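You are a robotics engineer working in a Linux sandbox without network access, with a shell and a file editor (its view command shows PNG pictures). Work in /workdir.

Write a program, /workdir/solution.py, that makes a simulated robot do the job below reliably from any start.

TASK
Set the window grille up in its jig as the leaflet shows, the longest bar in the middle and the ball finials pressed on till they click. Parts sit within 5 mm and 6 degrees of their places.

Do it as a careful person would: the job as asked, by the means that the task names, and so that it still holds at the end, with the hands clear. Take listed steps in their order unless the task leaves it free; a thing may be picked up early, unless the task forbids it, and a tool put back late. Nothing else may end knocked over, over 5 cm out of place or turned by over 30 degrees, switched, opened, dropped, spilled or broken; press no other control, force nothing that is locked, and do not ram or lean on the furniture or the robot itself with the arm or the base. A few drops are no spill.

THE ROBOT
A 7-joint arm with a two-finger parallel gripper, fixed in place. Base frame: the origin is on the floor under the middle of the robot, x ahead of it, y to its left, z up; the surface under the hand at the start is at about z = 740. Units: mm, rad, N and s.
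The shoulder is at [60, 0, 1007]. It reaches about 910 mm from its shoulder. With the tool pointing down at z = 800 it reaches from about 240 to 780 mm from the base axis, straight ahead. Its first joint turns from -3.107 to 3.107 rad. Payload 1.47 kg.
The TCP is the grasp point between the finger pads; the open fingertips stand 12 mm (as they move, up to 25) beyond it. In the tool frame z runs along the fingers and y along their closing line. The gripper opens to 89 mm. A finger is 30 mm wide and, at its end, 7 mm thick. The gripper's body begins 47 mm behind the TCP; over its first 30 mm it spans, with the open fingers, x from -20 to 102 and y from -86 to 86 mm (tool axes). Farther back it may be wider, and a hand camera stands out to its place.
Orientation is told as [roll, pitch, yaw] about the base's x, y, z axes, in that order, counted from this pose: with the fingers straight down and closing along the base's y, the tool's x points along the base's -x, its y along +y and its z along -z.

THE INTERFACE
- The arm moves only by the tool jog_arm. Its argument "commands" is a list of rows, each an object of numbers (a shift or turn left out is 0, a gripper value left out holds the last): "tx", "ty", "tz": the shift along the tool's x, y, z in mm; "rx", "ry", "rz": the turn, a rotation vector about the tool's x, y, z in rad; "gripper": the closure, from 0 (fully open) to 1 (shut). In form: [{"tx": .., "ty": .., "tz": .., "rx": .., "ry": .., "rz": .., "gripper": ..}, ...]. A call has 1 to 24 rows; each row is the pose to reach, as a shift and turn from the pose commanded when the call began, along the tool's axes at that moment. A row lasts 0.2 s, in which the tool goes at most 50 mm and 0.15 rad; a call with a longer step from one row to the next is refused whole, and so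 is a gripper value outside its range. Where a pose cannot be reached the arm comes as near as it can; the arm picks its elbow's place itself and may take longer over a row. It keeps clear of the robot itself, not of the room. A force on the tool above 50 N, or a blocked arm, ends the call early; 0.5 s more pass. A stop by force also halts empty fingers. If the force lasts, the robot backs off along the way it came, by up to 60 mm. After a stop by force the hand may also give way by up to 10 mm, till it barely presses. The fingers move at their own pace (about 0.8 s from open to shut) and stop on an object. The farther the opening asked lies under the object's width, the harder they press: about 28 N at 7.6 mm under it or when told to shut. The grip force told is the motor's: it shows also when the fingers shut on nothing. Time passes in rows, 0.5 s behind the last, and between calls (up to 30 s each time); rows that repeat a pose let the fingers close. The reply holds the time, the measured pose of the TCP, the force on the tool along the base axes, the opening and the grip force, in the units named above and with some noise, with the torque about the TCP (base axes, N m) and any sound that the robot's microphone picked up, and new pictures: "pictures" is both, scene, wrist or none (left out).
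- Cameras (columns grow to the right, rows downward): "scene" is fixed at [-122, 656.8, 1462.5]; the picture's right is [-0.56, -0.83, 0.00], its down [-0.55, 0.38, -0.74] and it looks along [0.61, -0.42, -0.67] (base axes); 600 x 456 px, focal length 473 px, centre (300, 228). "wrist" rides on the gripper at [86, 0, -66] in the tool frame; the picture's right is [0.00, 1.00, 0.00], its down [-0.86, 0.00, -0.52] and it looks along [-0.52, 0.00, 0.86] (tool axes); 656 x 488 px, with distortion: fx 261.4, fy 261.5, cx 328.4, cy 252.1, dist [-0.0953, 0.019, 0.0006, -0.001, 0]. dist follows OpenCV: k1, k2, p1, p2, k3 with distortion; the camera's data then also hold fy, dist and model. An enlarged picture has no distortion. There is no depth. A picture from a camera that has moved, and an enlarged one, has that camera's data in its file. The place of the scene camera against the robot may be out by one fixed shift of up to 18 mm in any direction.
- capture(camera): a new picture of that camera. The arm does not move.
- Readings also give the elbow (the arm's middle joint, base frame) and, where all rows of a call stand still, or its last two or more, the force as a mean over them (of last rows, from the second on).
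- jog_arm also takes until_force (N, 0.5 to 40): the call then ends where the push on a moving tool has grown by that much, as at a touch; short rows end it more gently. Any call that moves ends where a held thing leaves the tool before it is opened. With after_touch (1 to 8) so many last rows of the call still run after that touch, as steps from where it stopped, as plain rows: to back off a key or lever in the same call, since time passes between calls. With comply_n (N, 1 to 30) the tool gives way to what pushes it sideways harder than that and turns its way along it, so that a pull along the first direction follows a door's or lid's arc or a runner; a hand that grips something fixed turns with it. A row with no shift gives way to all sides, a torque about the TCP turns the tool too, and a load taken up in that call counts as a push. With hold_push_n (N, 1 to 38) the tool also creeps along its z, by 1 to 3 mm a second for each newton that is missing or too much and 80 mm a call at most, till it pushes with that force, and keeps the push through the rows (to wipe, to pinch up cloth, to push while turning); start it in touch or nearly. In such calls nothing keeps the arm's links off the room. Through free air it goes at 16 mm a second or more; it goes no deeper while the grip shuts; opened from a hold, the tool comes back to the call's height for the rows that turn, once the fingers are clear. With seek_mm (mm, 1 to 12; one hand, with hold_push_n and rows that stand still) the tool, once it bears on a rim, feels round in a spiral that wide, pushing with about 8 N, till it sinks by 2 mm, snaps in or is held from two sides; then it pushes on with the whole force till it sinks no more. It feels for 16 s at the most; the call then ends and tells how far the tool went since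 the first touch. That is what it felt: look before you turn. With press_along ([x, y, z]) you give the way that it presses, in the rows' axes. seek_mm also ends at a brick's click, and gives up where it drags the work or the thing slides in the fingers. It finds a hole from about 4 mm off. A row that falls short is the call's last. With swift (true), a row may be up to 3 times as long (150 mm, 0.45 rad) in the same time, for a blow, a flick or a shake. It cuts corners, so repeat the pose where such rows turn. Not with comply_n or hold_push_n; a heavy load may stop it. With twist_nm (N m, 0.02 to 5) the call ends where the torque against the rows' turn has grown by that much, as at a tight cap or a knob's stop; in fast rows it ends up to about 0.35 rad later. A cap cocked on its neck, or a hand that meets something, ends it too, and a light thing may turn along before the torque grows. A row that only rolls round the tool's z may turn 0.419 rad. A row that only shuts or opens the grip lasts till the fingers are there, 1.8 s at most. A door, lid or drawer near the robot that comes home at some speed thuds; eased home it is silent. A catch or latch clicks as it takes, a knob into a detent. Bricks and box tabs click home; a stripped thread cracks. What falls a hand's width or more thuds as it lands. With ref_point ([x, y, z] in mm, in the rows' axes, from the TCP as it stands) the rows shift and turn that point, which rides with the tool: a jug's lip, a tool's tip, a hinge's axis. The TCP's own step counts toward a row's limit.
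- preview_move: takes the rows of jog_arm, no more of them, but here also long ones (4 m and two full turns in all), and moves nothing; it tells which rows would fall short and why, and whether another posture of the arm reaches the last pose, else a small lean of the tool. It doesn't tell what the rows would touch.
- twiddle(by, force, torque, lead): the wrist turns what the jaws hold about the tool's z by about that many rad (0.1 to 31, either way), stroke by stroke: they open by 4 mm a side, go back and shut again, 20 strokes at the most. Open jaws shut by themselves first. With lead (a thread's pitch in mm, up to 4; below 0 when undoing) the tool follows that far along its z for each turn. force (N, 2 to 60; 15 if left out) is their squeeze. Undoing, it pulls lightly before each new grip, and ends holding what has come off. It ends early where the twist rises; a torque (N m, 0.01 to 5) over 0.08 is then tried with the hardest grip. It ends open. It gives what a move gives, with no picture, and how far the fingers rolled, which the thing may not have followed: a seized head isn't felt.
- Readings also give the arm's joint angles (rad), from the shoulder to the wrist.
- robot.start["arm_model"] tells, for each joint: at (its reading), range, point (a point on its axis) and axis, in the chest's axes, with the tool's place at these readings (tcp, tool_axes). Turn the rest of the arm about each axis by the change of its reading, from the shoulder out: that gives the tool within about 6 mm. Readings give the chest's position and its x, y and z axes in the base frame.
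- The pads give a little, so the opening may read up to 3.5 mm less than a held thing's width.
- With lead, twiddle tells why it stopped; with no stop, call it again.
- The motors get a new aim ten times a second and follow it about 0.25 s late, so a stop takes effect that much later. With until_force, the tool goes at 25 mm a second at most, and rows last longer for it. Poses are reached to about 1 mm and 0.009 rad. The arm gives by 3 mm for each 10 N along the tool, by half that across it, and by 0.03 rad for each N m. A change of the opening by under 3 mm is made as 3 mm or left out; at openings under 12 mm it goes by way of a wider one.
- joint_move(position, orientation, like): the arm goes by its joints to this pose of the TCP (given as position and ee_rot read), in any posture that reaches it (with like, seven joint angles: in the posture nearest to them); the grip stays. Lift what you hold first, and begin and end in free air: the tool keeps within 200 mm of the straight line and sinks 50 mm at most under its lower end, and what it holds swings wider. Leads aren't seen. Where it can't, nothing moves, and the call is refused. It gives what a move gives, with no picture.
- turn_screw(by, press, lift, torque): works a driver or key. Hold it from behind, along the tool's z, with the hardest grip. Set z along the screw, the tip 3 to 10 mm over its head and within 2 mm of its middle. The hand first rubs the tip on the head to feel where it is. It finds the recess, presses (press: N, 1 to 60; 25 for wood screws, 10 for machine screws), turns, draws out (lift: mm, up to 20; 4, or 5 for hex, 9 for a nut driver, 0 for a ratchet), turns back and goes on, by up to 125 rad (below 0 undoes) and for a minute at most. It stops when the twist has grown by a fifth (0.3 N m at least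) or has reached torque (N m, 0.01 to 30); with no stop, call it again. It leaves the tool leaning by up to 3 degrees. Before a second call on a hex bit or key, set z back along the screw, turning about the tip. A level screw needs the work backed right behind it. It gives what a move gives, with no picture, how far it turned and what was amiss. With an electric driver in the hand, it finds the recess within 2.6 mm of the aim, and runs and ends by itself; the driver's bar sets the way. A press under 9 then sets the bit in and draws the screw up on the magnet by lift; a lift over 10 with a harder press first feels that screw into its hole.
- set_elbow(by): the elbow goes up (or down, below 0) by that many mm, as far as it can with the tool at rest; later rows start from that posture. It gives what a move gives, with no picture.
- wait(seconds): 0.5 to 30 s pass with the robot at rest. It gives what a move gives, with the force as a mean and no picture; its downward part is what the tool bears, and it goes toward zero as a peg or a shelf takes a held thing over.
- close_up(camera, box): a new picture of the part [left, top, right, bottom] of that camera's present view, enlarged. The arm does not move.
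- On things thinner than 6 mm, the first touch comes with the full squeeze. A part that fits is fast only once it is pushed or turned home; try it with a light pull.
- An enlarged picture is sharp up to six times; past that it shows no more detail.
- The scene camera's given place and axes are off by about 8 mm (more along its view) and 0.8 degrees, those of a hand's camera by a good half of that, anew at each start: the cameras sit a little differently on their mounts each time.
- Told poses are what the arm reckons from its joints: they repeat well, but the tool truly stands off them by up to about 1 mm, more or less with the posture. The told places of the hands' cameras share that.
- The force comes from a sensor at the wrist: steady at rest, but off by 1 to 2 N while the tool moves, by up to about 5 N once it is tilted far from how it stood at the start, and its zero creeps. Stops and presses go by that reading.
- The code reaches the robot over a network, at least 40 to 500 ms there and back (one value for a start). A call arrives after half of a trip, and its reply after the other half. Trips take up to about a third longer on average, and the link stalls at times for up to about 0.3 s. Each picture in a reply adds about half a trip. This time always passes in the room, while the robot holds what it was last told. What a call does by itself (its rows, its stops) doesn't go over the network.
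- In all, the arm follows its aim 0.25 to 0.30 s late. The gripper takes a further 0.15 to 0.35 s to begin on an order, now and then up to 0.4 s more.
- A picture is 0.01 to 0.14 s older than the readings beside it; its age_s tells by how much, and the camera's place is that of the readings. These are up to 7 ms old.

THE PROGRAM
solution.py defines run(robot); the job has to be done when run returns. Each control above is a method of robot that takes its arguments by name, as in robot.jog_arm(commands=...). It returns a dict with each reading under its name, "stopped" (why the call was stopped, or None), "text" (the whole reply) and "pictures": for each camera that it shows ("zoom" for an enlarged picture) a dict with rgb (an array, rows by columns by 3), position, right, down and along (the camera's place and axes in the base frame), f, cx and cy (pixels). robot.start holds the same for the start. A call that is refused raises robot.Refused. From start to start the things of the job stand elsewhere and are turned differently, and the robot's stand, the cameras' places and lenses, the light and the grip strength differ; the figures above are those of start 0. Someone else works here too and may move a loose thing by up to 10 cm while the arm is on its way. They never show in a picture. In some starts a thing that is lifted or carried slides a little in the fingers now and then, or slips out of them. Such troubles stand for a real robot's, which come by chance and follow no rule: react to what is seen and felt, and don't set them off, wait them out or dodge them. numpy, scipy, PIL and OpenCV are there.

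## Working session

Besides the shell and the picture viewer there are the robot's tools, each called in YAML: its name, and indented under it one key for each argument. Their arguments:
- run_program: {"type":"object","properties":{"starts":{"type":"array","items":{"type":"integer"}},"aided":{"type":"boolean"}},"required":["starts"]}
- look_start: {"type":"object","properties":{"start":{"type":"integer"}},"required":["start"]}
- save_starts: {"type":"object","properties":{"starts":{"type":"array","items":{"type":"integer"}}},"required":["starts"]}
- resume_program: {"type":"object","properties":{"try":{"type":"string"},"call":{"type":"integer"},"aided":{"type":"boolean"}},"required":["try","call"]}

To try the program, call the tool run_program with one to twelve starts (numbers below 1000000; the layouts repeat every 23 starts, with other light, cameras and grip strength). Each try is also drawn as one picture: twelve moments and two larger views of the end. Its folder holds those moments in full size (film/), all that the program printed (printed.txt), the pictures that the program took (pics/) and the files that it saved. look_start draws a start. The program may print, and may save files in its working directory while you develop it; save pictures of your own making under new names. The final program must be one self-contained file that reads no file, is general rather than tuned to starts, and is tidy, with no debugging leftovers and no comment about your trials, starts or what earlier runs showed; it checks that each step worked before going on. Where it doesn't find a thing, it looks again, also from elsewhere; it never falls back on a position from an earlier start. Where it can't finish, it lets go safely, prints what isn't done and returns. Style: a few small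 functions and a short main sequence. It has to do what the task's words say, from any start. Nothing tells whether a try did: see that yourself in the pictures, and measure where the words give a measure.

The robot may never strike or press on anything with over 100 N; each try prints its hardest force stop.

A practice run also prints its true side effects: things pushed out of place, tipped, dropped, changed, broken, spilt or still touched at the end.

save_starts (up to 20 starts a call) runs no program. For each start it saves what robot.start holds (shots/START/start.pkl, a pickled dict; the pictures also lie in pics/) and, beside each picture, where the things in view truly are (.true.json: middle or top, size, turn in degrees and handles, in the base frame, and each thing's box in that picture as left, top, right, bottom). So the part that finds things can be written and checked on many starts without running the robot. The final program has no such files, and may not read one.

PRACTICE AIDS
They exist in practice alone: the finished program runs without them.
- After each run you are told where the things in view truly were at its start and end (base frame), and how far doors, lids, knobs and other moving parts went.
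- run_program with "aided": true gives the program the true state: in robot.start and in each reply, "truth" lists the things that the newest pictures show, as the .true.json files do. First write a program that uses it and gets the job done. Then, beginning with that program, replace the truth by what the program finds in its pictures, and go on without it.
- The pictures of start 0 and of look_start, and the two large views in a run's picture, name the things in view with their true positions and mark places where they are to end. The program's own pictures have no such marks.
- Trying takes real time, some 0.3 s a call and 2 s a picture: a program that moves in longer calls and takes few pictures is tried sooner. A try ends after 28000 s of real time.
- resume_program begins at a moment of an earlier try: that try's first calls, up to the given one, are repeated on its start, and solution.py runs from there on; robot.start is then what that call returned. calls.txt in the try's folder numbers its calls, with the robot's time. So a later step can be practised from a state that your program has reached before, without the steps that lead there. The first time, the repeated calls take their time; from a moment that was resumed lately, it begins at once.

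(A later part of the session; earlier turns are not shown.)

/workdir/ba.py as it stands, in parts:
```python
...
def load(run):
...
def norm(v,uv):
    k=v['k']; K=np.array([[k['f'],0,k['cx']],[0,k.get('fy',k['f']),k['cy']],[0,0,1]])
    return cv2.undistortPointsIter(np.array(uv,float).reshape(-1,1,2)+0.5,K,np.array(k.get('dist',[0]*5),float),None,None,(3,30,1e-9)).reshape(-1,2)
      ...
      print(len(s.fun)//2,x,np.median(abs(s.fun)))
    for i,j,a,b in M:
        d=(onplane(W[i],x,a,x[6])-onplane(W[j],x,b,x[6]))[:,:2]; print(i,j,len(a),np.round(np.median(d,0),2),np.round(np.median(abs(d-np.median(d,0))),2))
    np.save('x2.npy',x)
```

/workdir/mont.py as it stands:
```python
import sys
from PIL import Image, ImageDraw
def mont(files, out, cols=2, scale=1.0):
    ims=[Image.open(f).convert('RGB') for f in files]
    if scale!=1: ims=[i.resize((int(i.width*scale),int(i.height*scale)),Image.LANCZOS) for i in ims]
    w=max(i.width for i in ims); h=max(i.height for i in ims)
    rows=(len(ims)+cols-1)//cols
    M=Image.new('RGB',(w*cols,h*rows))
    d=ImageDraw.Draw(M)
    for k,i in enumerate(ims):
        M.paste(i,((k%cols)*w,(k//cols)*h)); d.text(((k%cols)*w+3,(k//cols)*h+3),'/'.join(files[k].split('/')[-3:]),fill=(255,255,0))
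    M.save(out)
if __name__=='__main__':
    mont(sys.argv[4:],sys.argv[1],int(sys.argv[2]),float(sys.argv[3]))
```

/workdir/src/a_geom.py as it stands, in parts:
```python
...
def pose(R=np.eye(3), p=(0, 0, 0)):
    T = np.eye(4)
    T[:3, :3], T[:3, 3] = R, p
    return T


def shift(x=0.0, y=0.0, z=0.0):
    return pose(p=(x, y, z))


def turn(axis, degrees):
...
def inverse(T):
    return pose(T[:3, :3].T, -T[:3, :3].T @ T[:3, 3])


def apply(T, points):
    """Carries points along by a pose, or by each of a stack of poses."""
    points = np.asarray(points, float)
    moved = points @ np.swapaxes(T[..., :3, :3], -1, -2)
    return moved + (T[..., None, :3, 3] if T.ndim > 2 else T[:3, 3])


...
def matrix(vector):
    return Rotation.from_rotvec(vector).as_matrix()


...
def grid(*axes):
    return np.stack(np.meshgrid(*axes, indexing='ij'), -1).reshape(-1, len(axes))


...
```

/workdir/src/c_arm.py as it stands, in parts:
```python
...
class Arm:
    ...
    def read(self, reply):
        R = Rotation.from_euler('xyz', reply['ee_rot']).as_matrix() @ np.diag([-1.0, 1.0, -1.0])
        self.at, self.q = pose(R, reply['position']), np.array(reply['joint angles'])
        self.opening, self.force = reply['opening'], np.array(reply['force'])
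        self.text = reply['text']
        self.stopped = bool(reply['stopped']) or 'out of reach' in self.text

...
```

View /workdir/v/a.png

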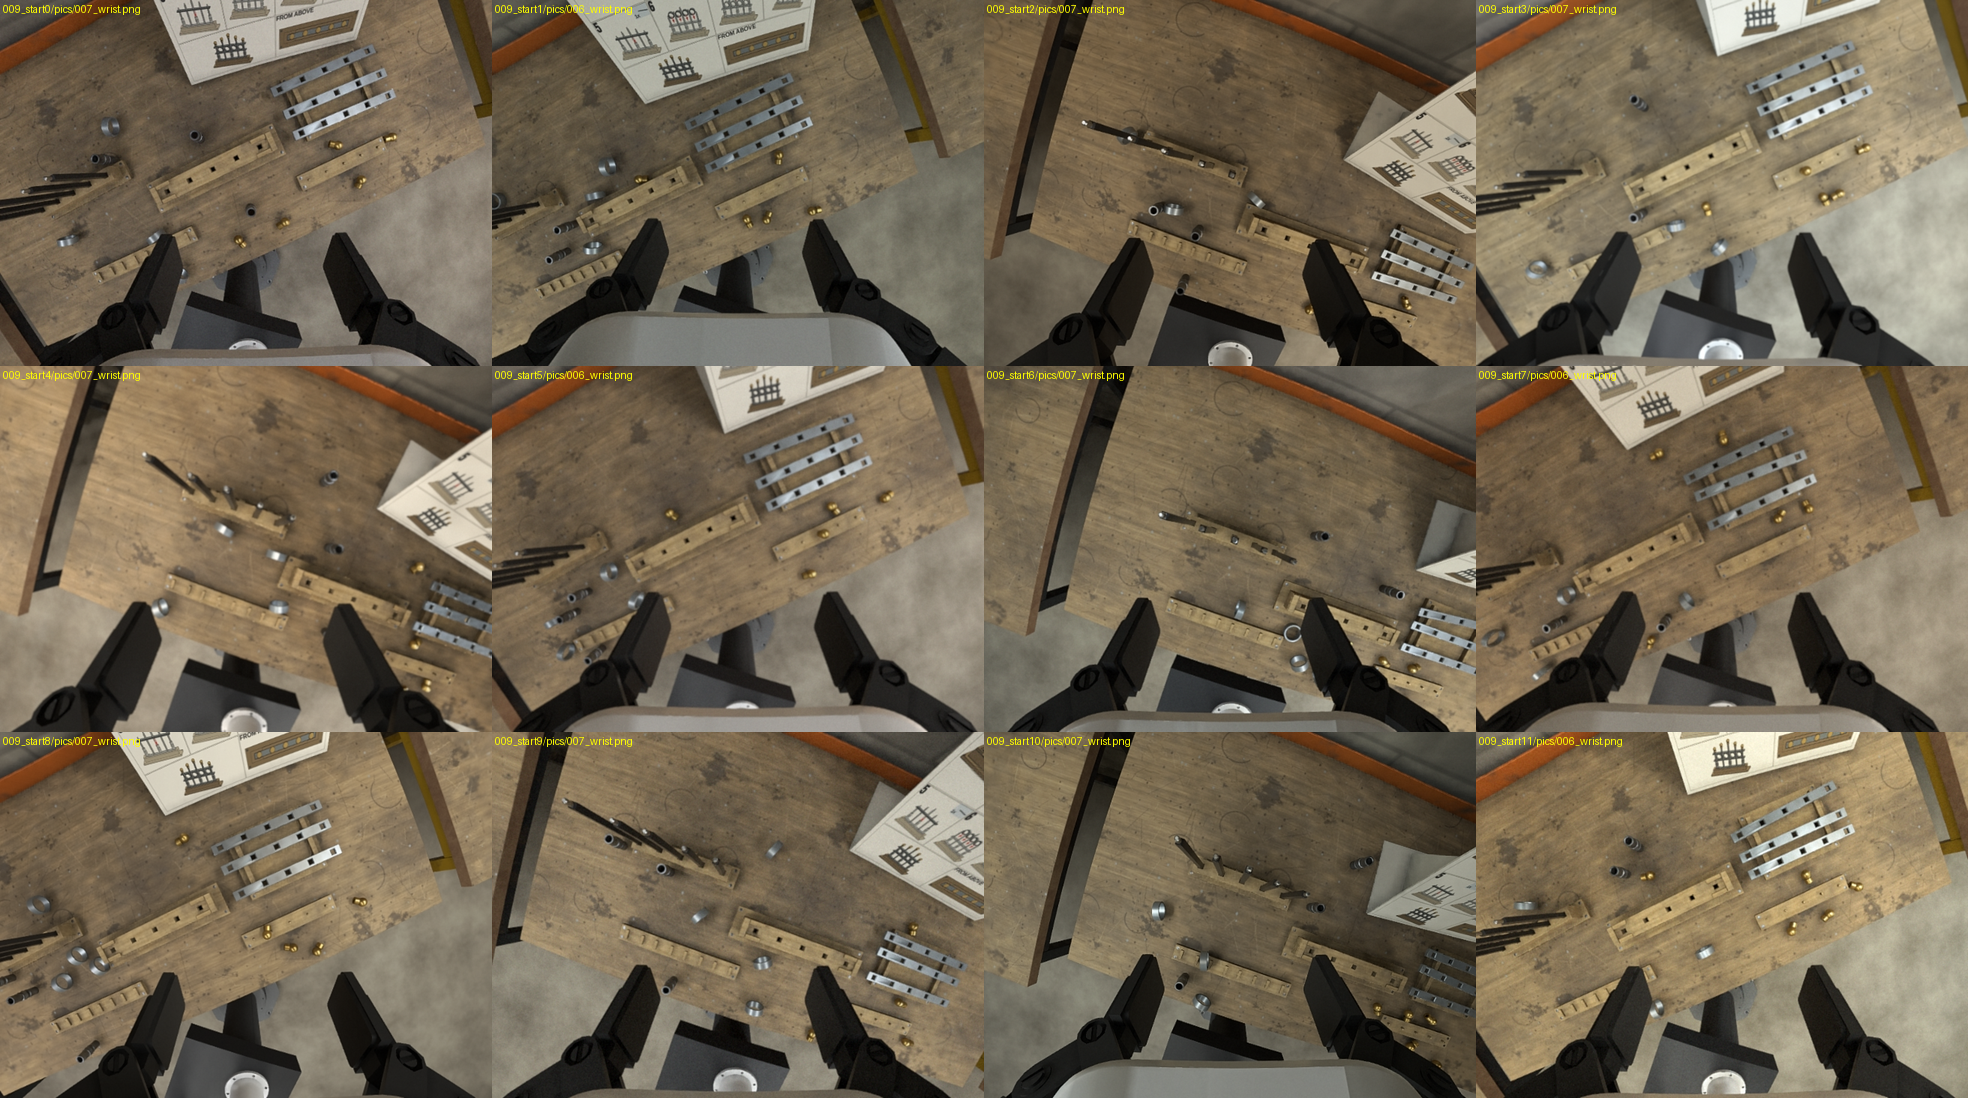

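```bash
cd /workdir && cat > t3.py <<'E'
import pickle,numpy as np,cv2,time
exec(open('src/a_geom.py').read())
np.set_printoptions(suppress=True,precision=3,linewidth=170)
class View:
    def __init__(s,k):
        s.rgb=k['rgb']; s.told=pose(np.array([k['right'],k['down'],k['along']]).T,k['position']); s.T=s.told
        s.f=k['f']; s.c=np.array([k['cx'],k['cy']])-.5; s.dist=k.get('dist',[0]*5)
    def project(s,P):
        p=apply(inverse(s.T),P); n=p[...,:2]/np.maximum(p[...,2:],1)
        k1,k2,p1,p2,_=s.dist; a,b=n[...,0],n[...,1]; r2=a*a+b*b; f=1+k1*r2+k2*r2*r2
        return np.stack([a*f+2*p1*a*b+p2*(r2+2*a*a),b*f+p1*(r2+2*b*b)+2*p2*a*b],-1)*s.f+s.c
    def sample(s,im,P,fill=0):
        uv=s.project(P).astype('f4'); return cv2.remap(im,uv[...,0],uv[...,1],cv2.INTER_LINEAR,borderValue=(fill,)*4)
def sheet(c,half,step,z):
    a=np.arange(-half[0],half[0],step); b=np.arange(-half[1],half[1],step)
    return grid(c[0]+a,c[1]+b,[z]).reshape(len(a),len(b),3)
def calib(W,c):
    sift=cv2.SIFT_create(contrastThreshold=0.006)
    x=np.zeros(7); x[6]=740
    F=[]
    for v in W:
        S=sheet(c,(600,600),1.0,740); g=cv2.cvtColor(v.rgb,cv2.COLOR_RGB2GRAY)
        m=np.ones_like(g); m[275:]=0; m[275:400,250:410]=1
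        im=v.sample(g,S); mm=cv2.erode(v.sample(m,S),np.ones((9,9)))
        kp,de=sift.detectAndCompute(im,mm); P=np.array([[k.pt[1],k.pt[0],0] for k in kp])+S[0,0]
        F.append((P,de,apply(inverse(v.T),P)))
    M=[]
    for i,j in itertools.combinations(range(len(W)),2):
        near=(np.linalg.norm(F[i][0][:,None]-F[j][0],axis=2)<30).astype('u1')
        mm=[m[0] for m in cv2.BFMatcher().knnMatch(F[i][1],F[j][1],k=2,mask=near) if len(m)==2 and m[0].distance<min(.7*m[1].distance,260)]
        if len(mm)>5: M.append((i,j,F[i][2][[a.queryIdx for a in mm]],F[j][2][[a.trainIdx for a in mm]]))
    def on(v,x,r):
        T=v.told@pose(matrix(x[3:6]),x[:3]); d=r@T[:3,:3].T; return T[:2,3]+d[:,:2]*(x[6]-T[2,3])/d[:,2:]
    def res(x): return np.concatenate([(on(W[i],x,a)-on(W[j],x,b)).ravel() for i,j,a,b in M])
    for fs in (3,0.6):
        s=least_squares(res,x,loss='cauchy',f_scale=fs,x_scale=[1,1,1,.005,.005,.005,1]); x=s.x
    print([len(f[0]) for f in F],len(s.fun)//2,x[:3],np.degrees(x[3:6]),x[6].round(2),np.median(abs(s.fun)).round(2),np.mean(abs(s.fun)<1.5).round(2))
    return x
if __name__=='__main__':
  X={}
  for s in range(12):
    D=pickle.load(open(f'runs/009_start{s}/survey.pkl','rb'))
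    W=[View(v['pic']) for v in D['views']]
    t=time.time(); X[s]=calib(W,D['J'])
  pickle.dump(X,open('mounts.pkl','wb')); print(time.time()-t, np.load('x2.npy'))
E
python3 t3.py
```

```text
bash:  1996 Killed                     python3 t3.py
```

```bash
cd /workdir && sed -i 's/sift=cv2.SIFT_create(contrastThreshold=0.006)/sift=cv2.SIFT_create(nfeatures=3000,contrastThreshold=0.008)/; s/near=(np.linalg.norm(F\[i\]\[0\]\[:,None\]-F\[j\]\[0\],axis=2)<30)/near=(cdist(F[i][0],F[j][0])<40)/; 1s/$/\nfrom scipy.spatial.distance import cdist/' t3.py && sed -i 's/S=sheet(c,(600,600),1.0,740)/S=sheet(c,(600,600),1.25,740)/; s/for k in kp\])+S\[0,0\]/for k in kp])*1.25+S[0,0]/' t3.py && time python3 t3.py
```

```text
[2309, 1927, 1837, 1532, 1953, 2177, 2182, 2098] 3413 [-4.472 -2.683 -4.656] [0.454 0.215 0.364] 739.59 1.44 0.51
[2241, 2193, 2158, 1753, 1862, 2246, 2335, 2050] 5182 [  2.143   3.108 -13.928] [-0.109 -0.194 -0.212] 739.79 0.85 0.6
[1932, 1832, 1839, 1790, 1979, 2141, 2063, 2079] 4281 [ 1.074 -4.126  3.227] [ 0.381 -0.28  -0.277] 739.35 0.41 0.76
[2436, 2293, 2190, 1597, 1712, 2095, 2178, 1930] 7591 [ 5.283 -1.26   0.638] [ 0.182 -0.288 -0.066] 738.97 0.41 0.84
[1936, 1792, 1968, 1352, 1879, 1841, 1853, 1844] 3163 [ 2.288 -1.485 12.807] [ 0.245 -0.166 -0.436] 738.85 0.56 0.75
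[2323, 2249, 2161, 1669, 1686, 2244, 2229, 1907] 5916 [-1.717  0.914 -1.755] [-0.284 -0.507  0.103] 739.56 0.69 0.72
[1822, 2059, 1935, 1764, 1810, 2121, 2159, 2192] 4814 [ 1.01  -2.51  -4.554] [-0.033 -0.389  0.068] 739.97 0.4 0.82
[2288, 2134, 2168, 1676, 1753, 2209, 2210, 2005] 4693 [ 3.692  0.654 -2.857] [-0.152 -0.19  -0.169] 740.05 0.97 0.61
[2174, 2106, 2035, 1619, 1680, 2167, 2140, 1955] 6324 [-8.042 -6.074 -1.311] [0.064 0.505 0.012] 740.03 0.54 0.77
[2092, 1810, 1941, 1719, 1897, 2194, 2094, 2074] 3243 [ 2.773 -2.416  0.512] [-0.348  0.342 -0.321] 739.22 0.83 0.64
[1966, 1636, 1727, 1938, 2068, 2149, 1960, 2320] 3832 [-1.546  2.776 -4.77 ] [ 0.055 -0.343  0.122] 738.79 0.47 0.72
[2337, 2131, 1948, 1609, 1718, 2140, 2132, 1980] 4031 [-2.102 -2.74   0.528] [-0.083  0.177  0.271] 740.08 0.83 0.62
3.2049100399017334 [  1.353  -3.487   2.955   0.008  -0.005  -0.005 739.79 ]
real	0m39.993s
user	0m47.047s
sys	0m3.069s
```

```bash
cd /workdir && cat > t4.py <<'E'
exec(open('t3.py').read().split("if __name__")[0].replace("    return x\n","""    for i,j,a,b in M:
        d=on(W[i],x,a)-on(W[j],x,b); print((i,j),len(a),np.median(d,0).round(1),np.median(abs(d-np.median(d,0))).round(1),end='; ')
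    print()
    return x
"""))
for s in (0,1,7):
    D=pickle.load(open(f'runs/009_start{s}/survey.pkl','rb'))
    W=[View(v['pic']) for v in D['views']]
    for v,w in zip(D['views'],W): print((inverse(v['at'])@w.told)[:3,3].round(1),end=' ')
    x=calib(W,D['J'])
    if s==0:
        ims=[]
        for v in W:
            v.T=v.told@pose(matrix(x[3:6]),x[:3])
            a=np.radians(D['az']); g=grid(np.arange(350,-260,-2.),np.arange(620,-620,-2.),[0]); P=apply(pose(turn('z',D['az'])[:3,:3],D['J']),g).reshape(305,620,3)
            ims.append(v.sample(v.rgb,P))
        ims.append(np.median(ims,0).astype('u1'))
        cv2.imwrite('v/a.png',np.vstack([np.hstack(ims[i:i+3]) for i in (0,3,6)])[...,::-1])
E
python3 t4.py
```

```text
[ 86.   -0.5 -66. ] [ 87.    0.2 -65.9] [ 86.7   0.1 -65.9] [ 86.2  -0.4 -65.9] [ 86.1  -0.7 -66. ] [ 86.1  -0.4 -65.9] [ 86.1  -0.4 -66.2] [ 86.3  -0.7 -66. ] [2309, 1927, 1837, 1532, 1953, 2177, 2182, 2098] 3413 [-4.472 -2.683 -4.656] [0.454 0.215 0.364] 739.59 1.44 0.51
(0, 1) 234 [-0.4  0.5] 2.5; (0, 2) 90 [ 0.3 -0.2] 0.3; (0, 3) 115 [-0.1 -0.1] 0.4; (0, 4) 356 [-0.7  7.3] 6.2; (0, 5) 346 [ 4.8 -1. ] 4.6; (0, 6) 244 [0.2 0.2] 0.8; (0, 7) 165 [ 2.8 -1.6] 3.0; (1, 2) 122 [0.3 0.2] 0.5; (1, 3) 107 [0.3 0.2] 0.5; (1, 4) 109 [ 1.  -0.4] 1.2; (1, 5) 112 [0.1 0.1] 1.0; (1, 6) 19 [ 0.1 -0.1] 0.7; (1, 7) 36 [0.5 0.1] 6.9; (2, 3) 226 [-0.2  0. ] 0.4; (2, 4) 77 [-0.1 -0.1] 0.3; (2, 5) 25 [-0.4  0.3] 0.5; (2, 7) 14 [ 0.1 -0.1] 0.4; (3, 4) 132 [ 0.2 -0.2] 0.5; (3, 5) 31 [0.1 0.2] 2.9; (3, 7) 30 [0.4 0.1] 0.4; (4, 5) 168 [ 0.7 -0.2] 5.4; (4, 6) 77 [-0.1 -0.1] 10.6; (4, 7) 100 [0.2 0.1] 4.0; (5, 6) 119 [ 0.3 -0.4] 3.2; (5, 7) 159 [  9.5 -11.5] 9.5; (6, 7) 200 [-1.4  4.3] 4.6; 
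[ 85.1   0.3 -63.6] [ 84.5  -0.5 -63.6] [ 84.8  -0.2 -63.8] [ 84.9   0.1 -64. ] [ 84.7   0.3 -64.2] [ 85.2   0.4 -63.6] [ 85.3   0.  -63.9] [ 84.5   0.1 -64.2] [2241, 2193, 2158, 1753, 1862, 2246, 2335, 2050] 5182 [  2.143   3.108 -13.928] [-0.109 -0.194 -0.212] 739.79 0.85 0.6
(0, 1) 148 [-0.   0.6] 0.5; (0, 2) 41 [0.  0.5] 0.3; (0, 3) 91 [0.2 0.3] 0.4; (0, 4) 199 [0.1 0.8] 1.2; (0, 5) 356 [-0.4  5.6] 4.5; (0, 6) 435 [ 0.5 -0.6] 1.8; (0, 7) 603 [5.2 0. ] 4.4; (1, 2) 192 [-0.1 -0. ] 0.6; (1, 3) 209 [ 0.2 -0.2] 0.3; (1, 4) 194 [ 0.3 -0.3] 0.6; (1, 5) 277 [0.5 0. ] 0.6; (1, 6) 63 [ 0.1 -0.4] 0.7; (1, 7) 109 [0.3 0.2] 0.4; (2, 3) 347 [-0.  -0.1] 0.4; (2, 4) 165 [ 0. -0.] 0.4; (2, 5) 67 [ 0.3 -0. ] 0.6; (2, 7) 37 [0.  0.4] 0.3; (3, 4) 252 [0.2 0.1] 0.4; (3, 5) 107 [0.1 0.4] 0.5; (3, 7) 103 [0.1 0.4] 0.4; (4, 5) 248 [ 0.6 -0.3] 1.9; (4, 6) 73 [ 0.5 -0.3] 8.4; (4, 7) 173 [0.2 0.3] 0.6; (5, 6) 168 [-0.1 -0.2] 1.2; (5, 7) 189 [ 1.4 -0.7] 2.5; (6, 7) 336 [-1.7  8. ] 6.4; 
[ 85.6  -0.7 -66.2] [ 86.7   0.1 -66. ] [ 86.6  -0.5 -65.9] [ 86.4  -0.3 -66.2] [ 86.3  -0.2 -65.9] [ 85.9   0.  -66. ] [ 85.9  -0.1 -65.8] [ 85.9  -0.5 -66.4] [2288, 2134, 2168, 1676, 1753, 2209, 2210, 2005] 4693 [ 3.692  0.654 -2.857] [-0.152 -0.19  -0.169] 740.05 0.97 0.61
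(0, 1) 197 [-0.4  0.2] 0.7; (0, 2) 70 [-0.2  0.2] 0.5; (0, 3) 150 [-0.1 -0. ] 0.6; (0, 4) 299 [-0.6  0.3] 0.9; (0, 5) 408 [-0.3  2.2] 1.9; (0, 6) 338 [-0.2 -0.1] 0.9; (0, 7) 431 [ 1.4 -0.5] 1.7; (1, 2) 128 [0.3 0. ] 0.6; (1, 3) 158 [ 0.4 -0.1] 0.6; (1, 4) 220 [ 0.3 -0. ] 0.7; (1, 5) 226 [0.5 0. ] 1.0; (1, 6) 23 [ 0.1 -0.2] 1.1; (1, 7) 90 [0.5 0.1] 0.7; (2, 3) 228 [-0.  -0.3] 0.5; (2, 4) 140 [-0.3  0. ] 0.6; (2, 5) 53 [0.  0.1] 0.9; (2, 7) 33 [ 0.3 -0. ] 0.6; (3, 4) 234 [-0.2  0.3] 0.6; (3, 5) 75 [-0.1  0.3] 0.8; (3, 7) 73 [0.3 0.1] 0.7; (4, 5) 241 [ 0.8 -0.4] 1.5; (4, 6) 98 [-0.3 -0.2] 1.3; (4, 7) 182 [0.2 0.1] 0.8; (5, 6) 119 [ 0.1 -0.6] 2.7; (5, 7) 180 [ 2.8 -3. ] 3.7; (6, 7) 299 [-1.2  7.2] 4.1; 
```

View /workdir/v/a.png

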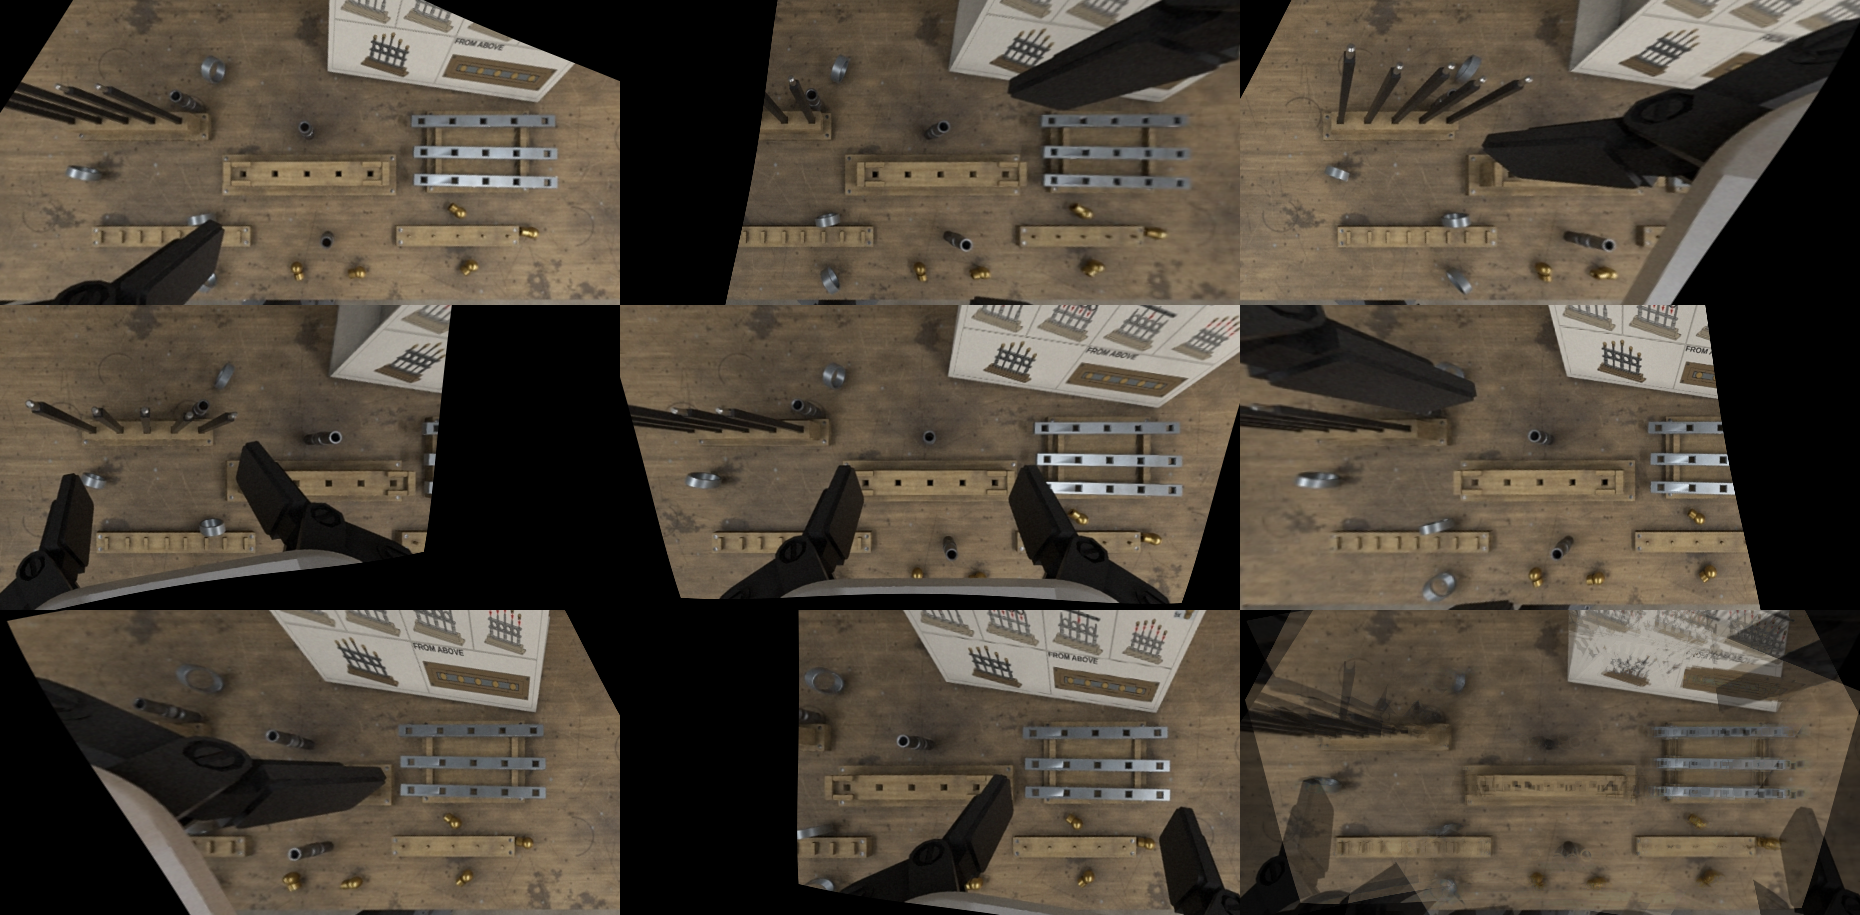

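```bash
cd /workdir && cat > t5.py <<'E'
exec(open('t3.py').read().split("if __name__")[0])
X=pickle.load(open('mounts.pkl','rb'))
rows=[]
for s in range(12):
    D=pickle.load(open(f'runs/009_start{s}/survey.pkl','rb'))
    W=[View(v['pic']) for v in D['views']]; x=X[s]
    B=pose(turn('z',D['az'])[:3,:3],D['J'])
    out=[]
    for v in W:
        v.T=v.told@pose(matrix(x[3:6]),x[:3])
        L=np.log(cv2.GaussianBlur(v.rgb.astype('f4'),(0,0),0.8)+4)
        v.F=np.dstack([L[...,0]-L[...,2],L[...,1]-.6*L[...,0]-.4*L[...,2],L.mean(2)])
    def st(v,vv,uu,z):
        P=apply(B,grid(np.arange(*vv,2.),np.arange(*uu,2.),[z]))[None]; return np.median(v.sample(v.F,P)[0],0).round(2)
    print(s,'table',st(W[1],(-200,-60),(-100,100),0),st(W[5],(-200,-60),(-100,100),0),st(W[4],(100,200),(-100,100),0),'jig',st(W[1],(-18,18),(-100,100),44),'peg',st(W[6],(-135,-105),(-400,-180),10),'rack',st(W[3],(80,110),(200,440),20))
    if s in (1,3,7,10):
        v=W[0]; m=np.median(v.F[100:250,200:450].reshape(-1,3),0)
        F=v.F-m
        rows.append(np.hstack([np.clip(128+F[...,0]*200,0,255),np.clip(128+F[...,1]*1500,0,255),np.clip(128+F[...,2]*100,0,255)])[:380])
cv2.imwrite('v/a.png',np.vstack(rows).astype('u1'))
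E
python3 t5.py
```

```text
0 table [ 0.38 -0.    4.5 ] [0.38 0.   4.62] [ 0.32 -0.01  4.35] jig [0.44 0.03 4.71] peg [0.43 0.03 4.75] rack [0.43 0.02 4.48]
1 table [0.36 0.03 4.63] [0.36 0.02 4.71] [0.3  0.02 4.32] jig [0.42 0.05 4.75] peg [0.42 0.05 4.9 ] rack [0.42 0.04 4.59]
2 table [0.47 0.02 4.76] [0.49 0.02 4.69] [0.43 0.01 4.38] jig [0.53 0.05 4.9 ] peg [0.53 0.05 4.8 ] rack [0.53 0.04 4.5 ]
3 table [0.32 0.03 4.94] [0.28 0.01 4.86] [0.27 0.02 4.67] jig [0.36 0.05 5.14] peg [0.35 0.05 5.12] rack [0.32 0.03 4.81]
4 table [0.48 0.01 4.7 ] [0.46 0.02 4.71] [ 0.41 -0.    4.53] jig [0.52 0.04 4.88] peg [0.5  0.03 4.97] rack [0.51 0.04 4.77]
5 table [0.4  0.01 4.76] [0.4  0.01 4.93] [ 0.34 -0.    4.42] jig [0.45 0.04 4.88] peg [0.45 0.03 4.96] rack [0.45 0.03 4.66]
6 table [0.37 0.03 4.74] [0.41 0.01 4.7 ] [0.33 0.02 4.61] jig [0.43 0.05 4.98] peg [0.45 0.05 5.06] rack [0.45 0.03 4.68]
7 table [0.47 0.01 4.66] [0.47 0.01 4.7 ] [0.41 0.   4.4 ] jig [0.53 0.04 4.86] peg [0.53 0.04 4.73] rack [0.53 0.03 4.54]
8 table [0.4  0.01 4.84] [0.41 0.01 4.79] [0.34 0.   4.52] jig [0.46 0.04 4.96] peg [0.46 0.04 4.83] rack [0.45 0.03 4.7 ]
9 table [0.38 0.02 4.77] [0.38 0.01 4.74] [0.33 0.01 4.56] jig [0.44 0.04 4.91] peg [0.44 0.04 4.91] rack [0.44 0.04 4.68]
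10 table [0.41 0.03 4.38] [0.36 0.04 4.59] [0.31 0.03 4.27] jig [0.47 0.05 4.57] peg [0.44 0.05 4.57] rack [0.43 0.05 4.52]
11 table [0.45 0.04 4.92] [0.47 0.03 4.82] [0.4  0.02 4.53] jig [0.49 0.06 5.09] peg [0.51 0.06 4.99] rack [0.52 0.04 4.83]
```

View /workdir/v/a.png

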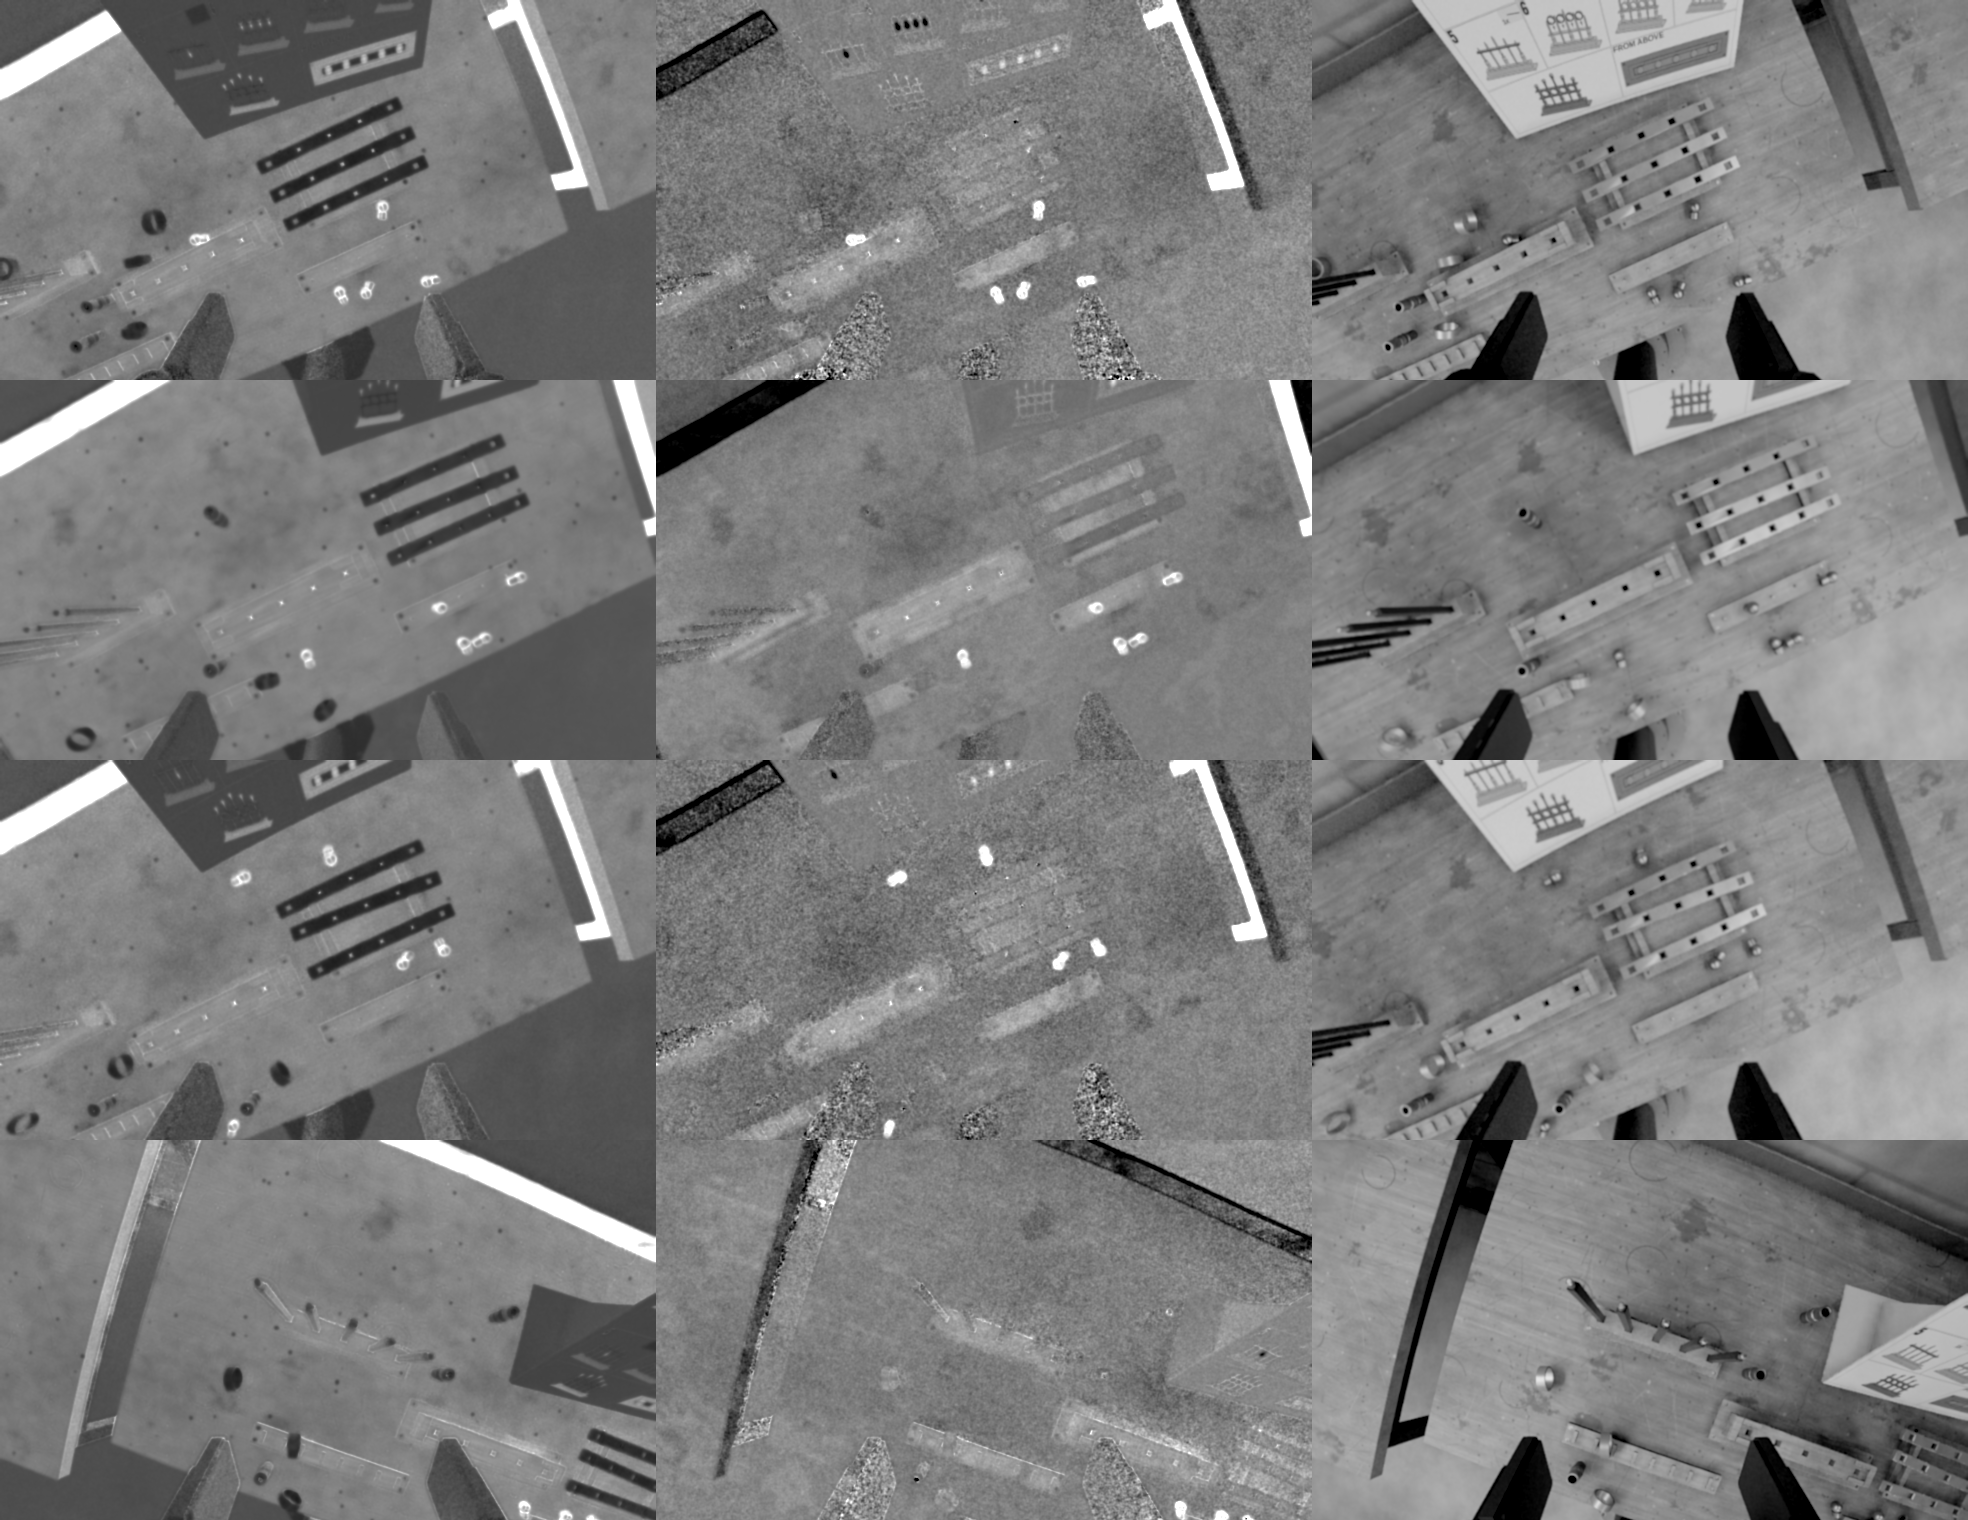

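```bash
cd /workdir && cat > t6.py <<'E'
exec(open('t3.py').read().split("if __name__")[0])
X=pickle.load(open('mounts.pkl','rb'))
A=[]
for s in range(12):
    D=pickle.load(open(f'runs/009_start{s}/survey.pkl','rb'))
    W=[View(v['pic']) for v in D['views']]; x=X[s]
    for v in W: v.T=v.told@pose(matrix(x[3:6]),x[:3])
    A.append((pose(turn('z',D['az'])[:3,:3],D['J']),W))
def orth(ks,v0,v1,u0,u1,z,S=2.5):
    a=np.arange(v1,v0,-1/S); b=np.arange(u1,u0,-1/S); g=grid(a,b,[z]); ims=[]
    for B,W in A:
        for k in ks:
            im=W[k].sample(W[k].rgb,apply(B,g).reshape(len(a),len(b),3)).astype('f4'); ims.append(im/np.median(im)*110)
    im=np.clip(np.median(ims,0),0,255).astype('u1').copy()
    for u in range(-600,600,10):
        c=int((u1-u)*S); cv2.line(im,(c,0),(c,8 if u%50 else 16),(255,255,255)); 
        if u%50==0: cv2.putText(im,str(u),(c+2,26),0,.4,(255,255,0))
    for v in range(-600,600,10):
        c=int((v1-v)*S); cv2.line(im,(0,c),(8 if v%50 else 16,c),(255,255,255))
        if v%50==0: cv2.putText(im,str(v),(18,c+4),0,.4,(255,255,0))
    cv2.putText(im,f'z{z}',(60,im.shape[0]-6),0,.5,(0,255,255))
    return im
if __name__=='__main__':
    L=np.vstack([orth([2,3],50,140,150,500,z) for z in (10,20,30,44)]+[orth([1,2,3],-160,-80,100,450,z) for z in (10,18)])
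    R=np.vstack([orth([5,6,7],-60,140,-500,-150,z) for z in (10,22)]+[orth([5,6],-160,-80,-480,-130,z) for z in (10,17)])
    h=max(len(L),len(R)); pad=lambda a:np.pad(a,((0,h-len(a)),(0,0),(0,0)))
    cv2.imwrite('v/a.png',np.hstack([pad(L),pad(R)])[...,::-1])
E
python3 t6.py
```

```text
(no output)
```

View /workdir/v/a.png

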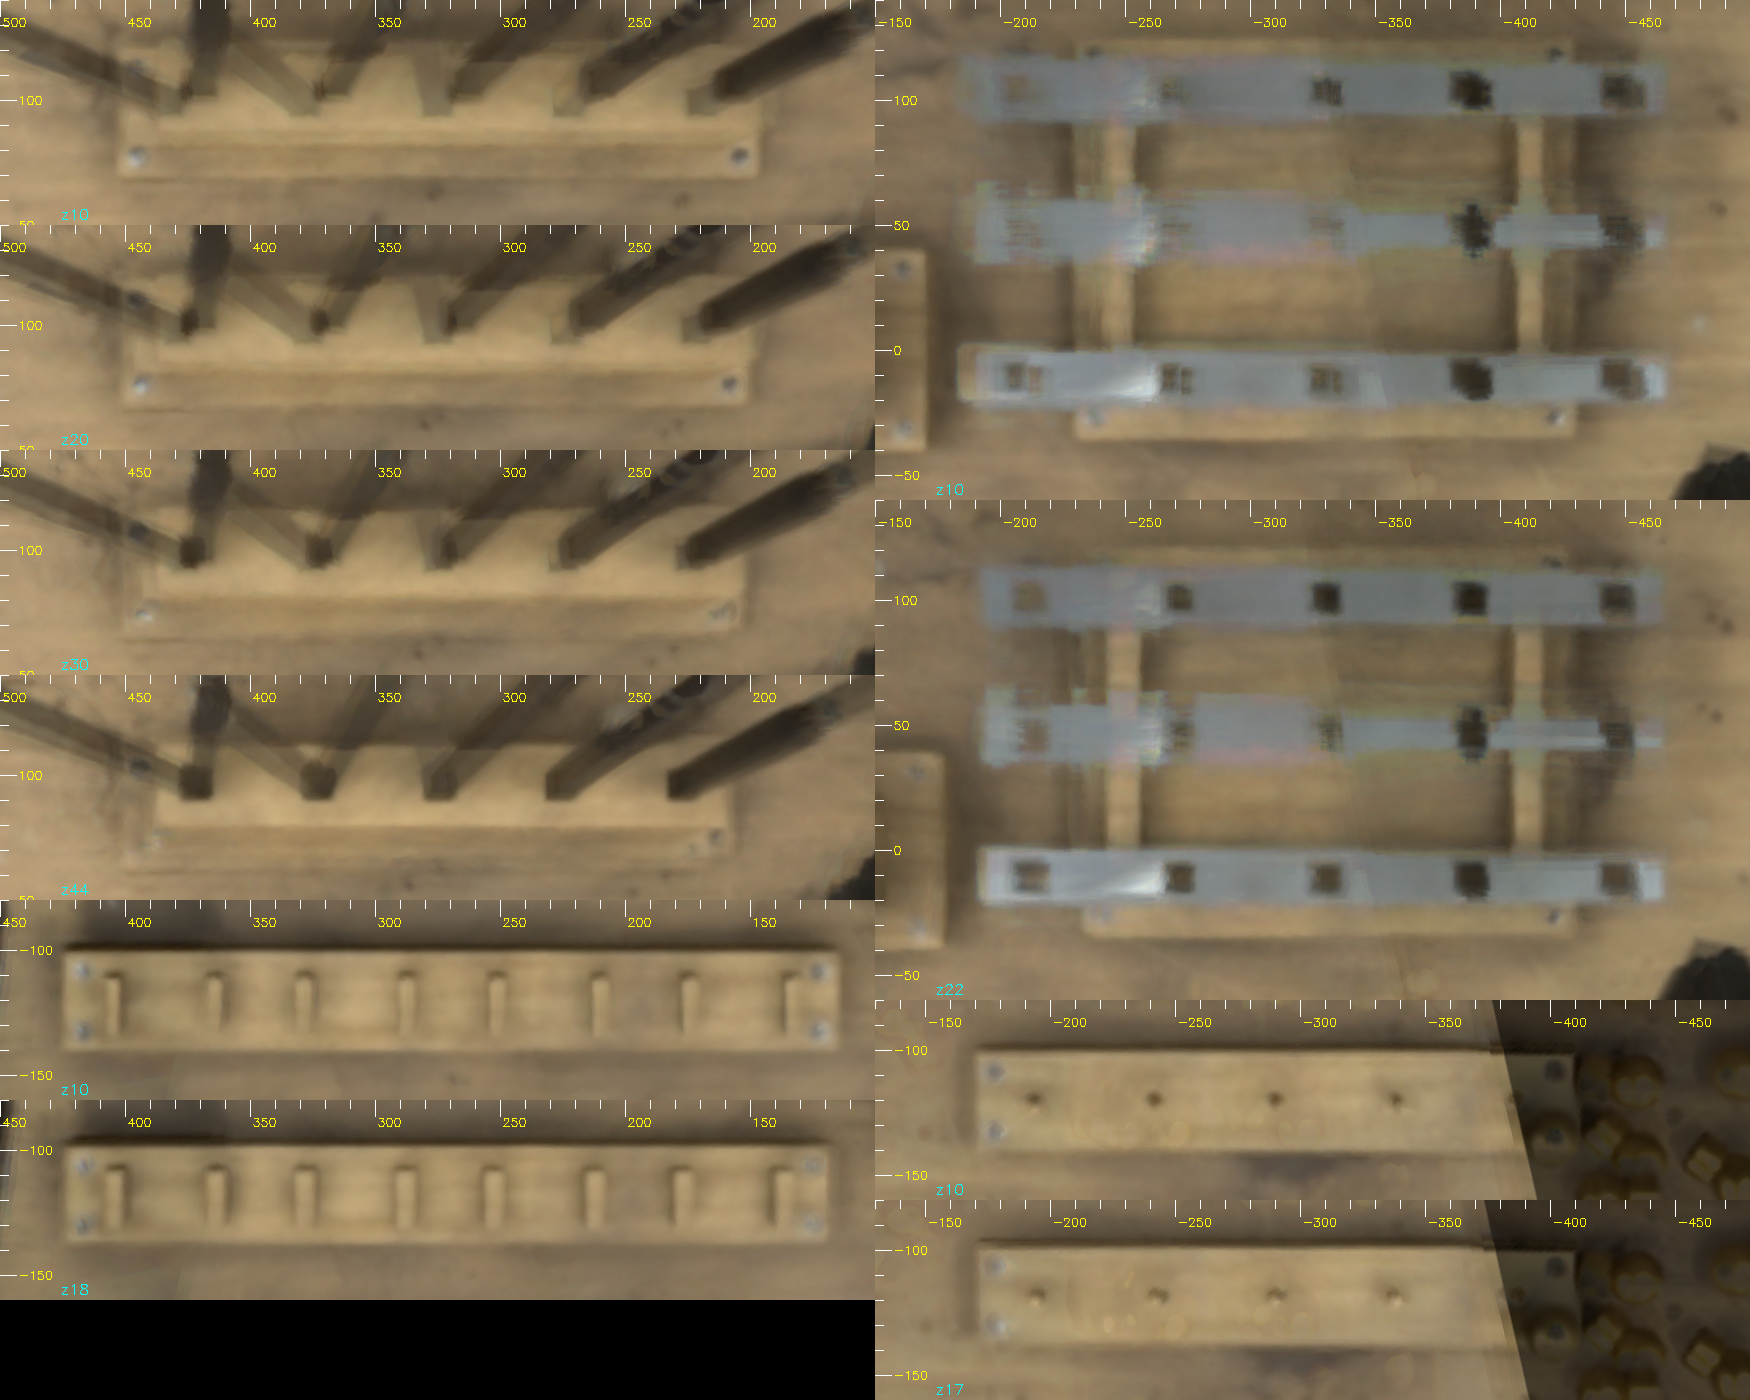

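```bash
cd /workdir && cat > t7.py <<'E'
exec(open('t6.py').read().split("if __name__ ")[0].split("def orth")[0])
B,W=A[0]
D=pickle.load(open('runs/009_start0/survey.pkl','rb')); S=View(D['start']['pictures']['scene'])
def board(x):
    T=B@shift(x[0],x[1],x[5])@turn('z',x[2])@turn('y',x[3]); return T
def res(x):
    T=board(x); w,h=x[4]/2,x[6]; r=[]
    for v,p,uv in ((W[4],(0,w,0),(350,205)),(W[4],(0,-w,0),(586,237)),(W[7],(0,w,0),(149,213)),(W[7],(0,-w,0),(400,203)),(W[7],(0,w,x[7]),(12,0)),(W[7],(0,-w,x[8]),(437,0)),(W[0],(0,w,0),(255,112)),(W[0],(0,-w,0),(477,54))):
        r+=list(v.project(apply(T,p))-uv)
    for p,uv in (((0,w,h),(122,98)),((0,-w,h),(217,33)),((0,w,0),(203,213)),((0,-w,0),(270,127))): r+=list(S.project(apply(T,p))-uv-x[9:11])
    return r
s=least_squares(res,[200,-200,0,20,420,0,300,200,200,0,0]); print(s.x.round(1),s.fun.round(1))
for k in range(12):
    B,W=A[k]; 
    # bottom edge check: colour just in front of and behind the foot line
    T=board(s.x); P=apply(T,grid([0],np.linspace(-1,1,9)*s.x[4]/2,[0,s.x[6]]))
    im=W[7].rgb.copy()
    for p in W[7].project(P): cv2.circle(im,(int(p[0]),int(p[1])),3,(255,0,0),-1)
    cv2.imwrite(f'v/g{k}.png',im[:300,:,::-1])
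E
python3 t7.py && python3 mont.py v/a.png 4 0.6 v/g{0,1,2,3,4,5,6,7,8,9,10,11}.png; python3 - <<'E'
import pickle
for r in ('005_start2','008_start2'):
    st,log=pickle.load(open(f'/workdir/runs/{r}/log.pkl','rb'))
    print(r,[(i,tag,round(k['f'])) for i,(tag,x) in enumerate(log) for c,k in x['pictures'].items() if c=='zoom'])
E
ls runs/005_start2/pics/*zoom*png runs/008_start2/pics/*zoom*png | tr '\n' ' '
```

```text
[ 176.6 -247.    -8.7   33.6  420.4    5.   297.8  267.8  258.6   -5.9    1. ] [ 2.6 -1.7 -3.4  3.5  1.  -1.6 -2.8  0.1 -2.1  1.6  2.7  0.5  1.8 -1.2 -0.5 -2.8 -3.4  4.7 -3.4 -0.1  2.8 -2.2  4.1 -2.4]
005_start2 [(3, 'v', 544), (6, 'v', 544), (9, 'v', 473), (12, 'v', 473), (15, 'v', 544), (18, 'v', 544), (21, 'v', 1549), (24, 'v', 1549), (27, 'v', 1549), (30, 'v', 1549), (33, 'v', 444), (36, 'v', 473), (39, 'v', 544), (42, 'v', 544), (45, 'v', 2135), (48, 'v', 2135), (51, 'v', 1549), (54, 'v', 1450), (57, 'v', 447), (60, 'v', 473), (64, 'v', 379), (65, '', 1900), (66, '', 1356)]
008_start2 [(3, '', 1385), (5, '', 912), (7, '', 912), (9, '', 912), (16, '', 928), (18, '', 2570), (21, '', 913), (25, '', 911), (29, '', 908), (32, '', 870), (35, '', 927)]
runs/005_start2/pics/005_zoom.png runs/005_start2/pics/008_zoom.png runs/005_start2/pics/012_zoom.png runs/005_start2/pics/015_zoom.png runs/005_start2/pics/019_zoom.png runs/005_start2/pics/022_zoom.png runs/005_start2/pics/026_zoom.png runs/005_start2/pics/030_zoom.png runs/005_start2/pics/033_zoom.png runs/005_start2/pics/037_zoom.png runs/005_start2/pics/040_zoom.png runs/005_start2/pics/044_zoom.png runs/005_start2/pics/047_zoom.png runs/005_start2/pics/051_zoom.png runs/005_start2/pics/055_zoom.png runs/005_start2/pics/059_zoom.png runs/005_start2/pics/062_zoom.png runs/005_start2/pics/066_zoom.png runs/005_start2/pics/069_zoom.png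 runs/005_start2/pics/073_zoom.png runs/005_start2/pics/077_zoom.png runs/005_start2/pics/079_zoom.png runs/005_start2/pics/080_zoom.png runs/008_start2/pics/005_zoom.png runs/008_start2/pics/008_zoom.png runs/008_start2/pics/010_zoom.png runs/008_start2/pics/012_zoom.png runs/008_start2/pics/021_zoom.png runs/008_start2/pics/023_zoom.png runs/008_start2/pics/027_zoom.png runs/008_start2/pics/032_zoom.png runs/008_start2/pics/037_zoom.png runs/008_start2/pics/040_zoom.png runs/008_start2/pics/044_zoom.png 
```

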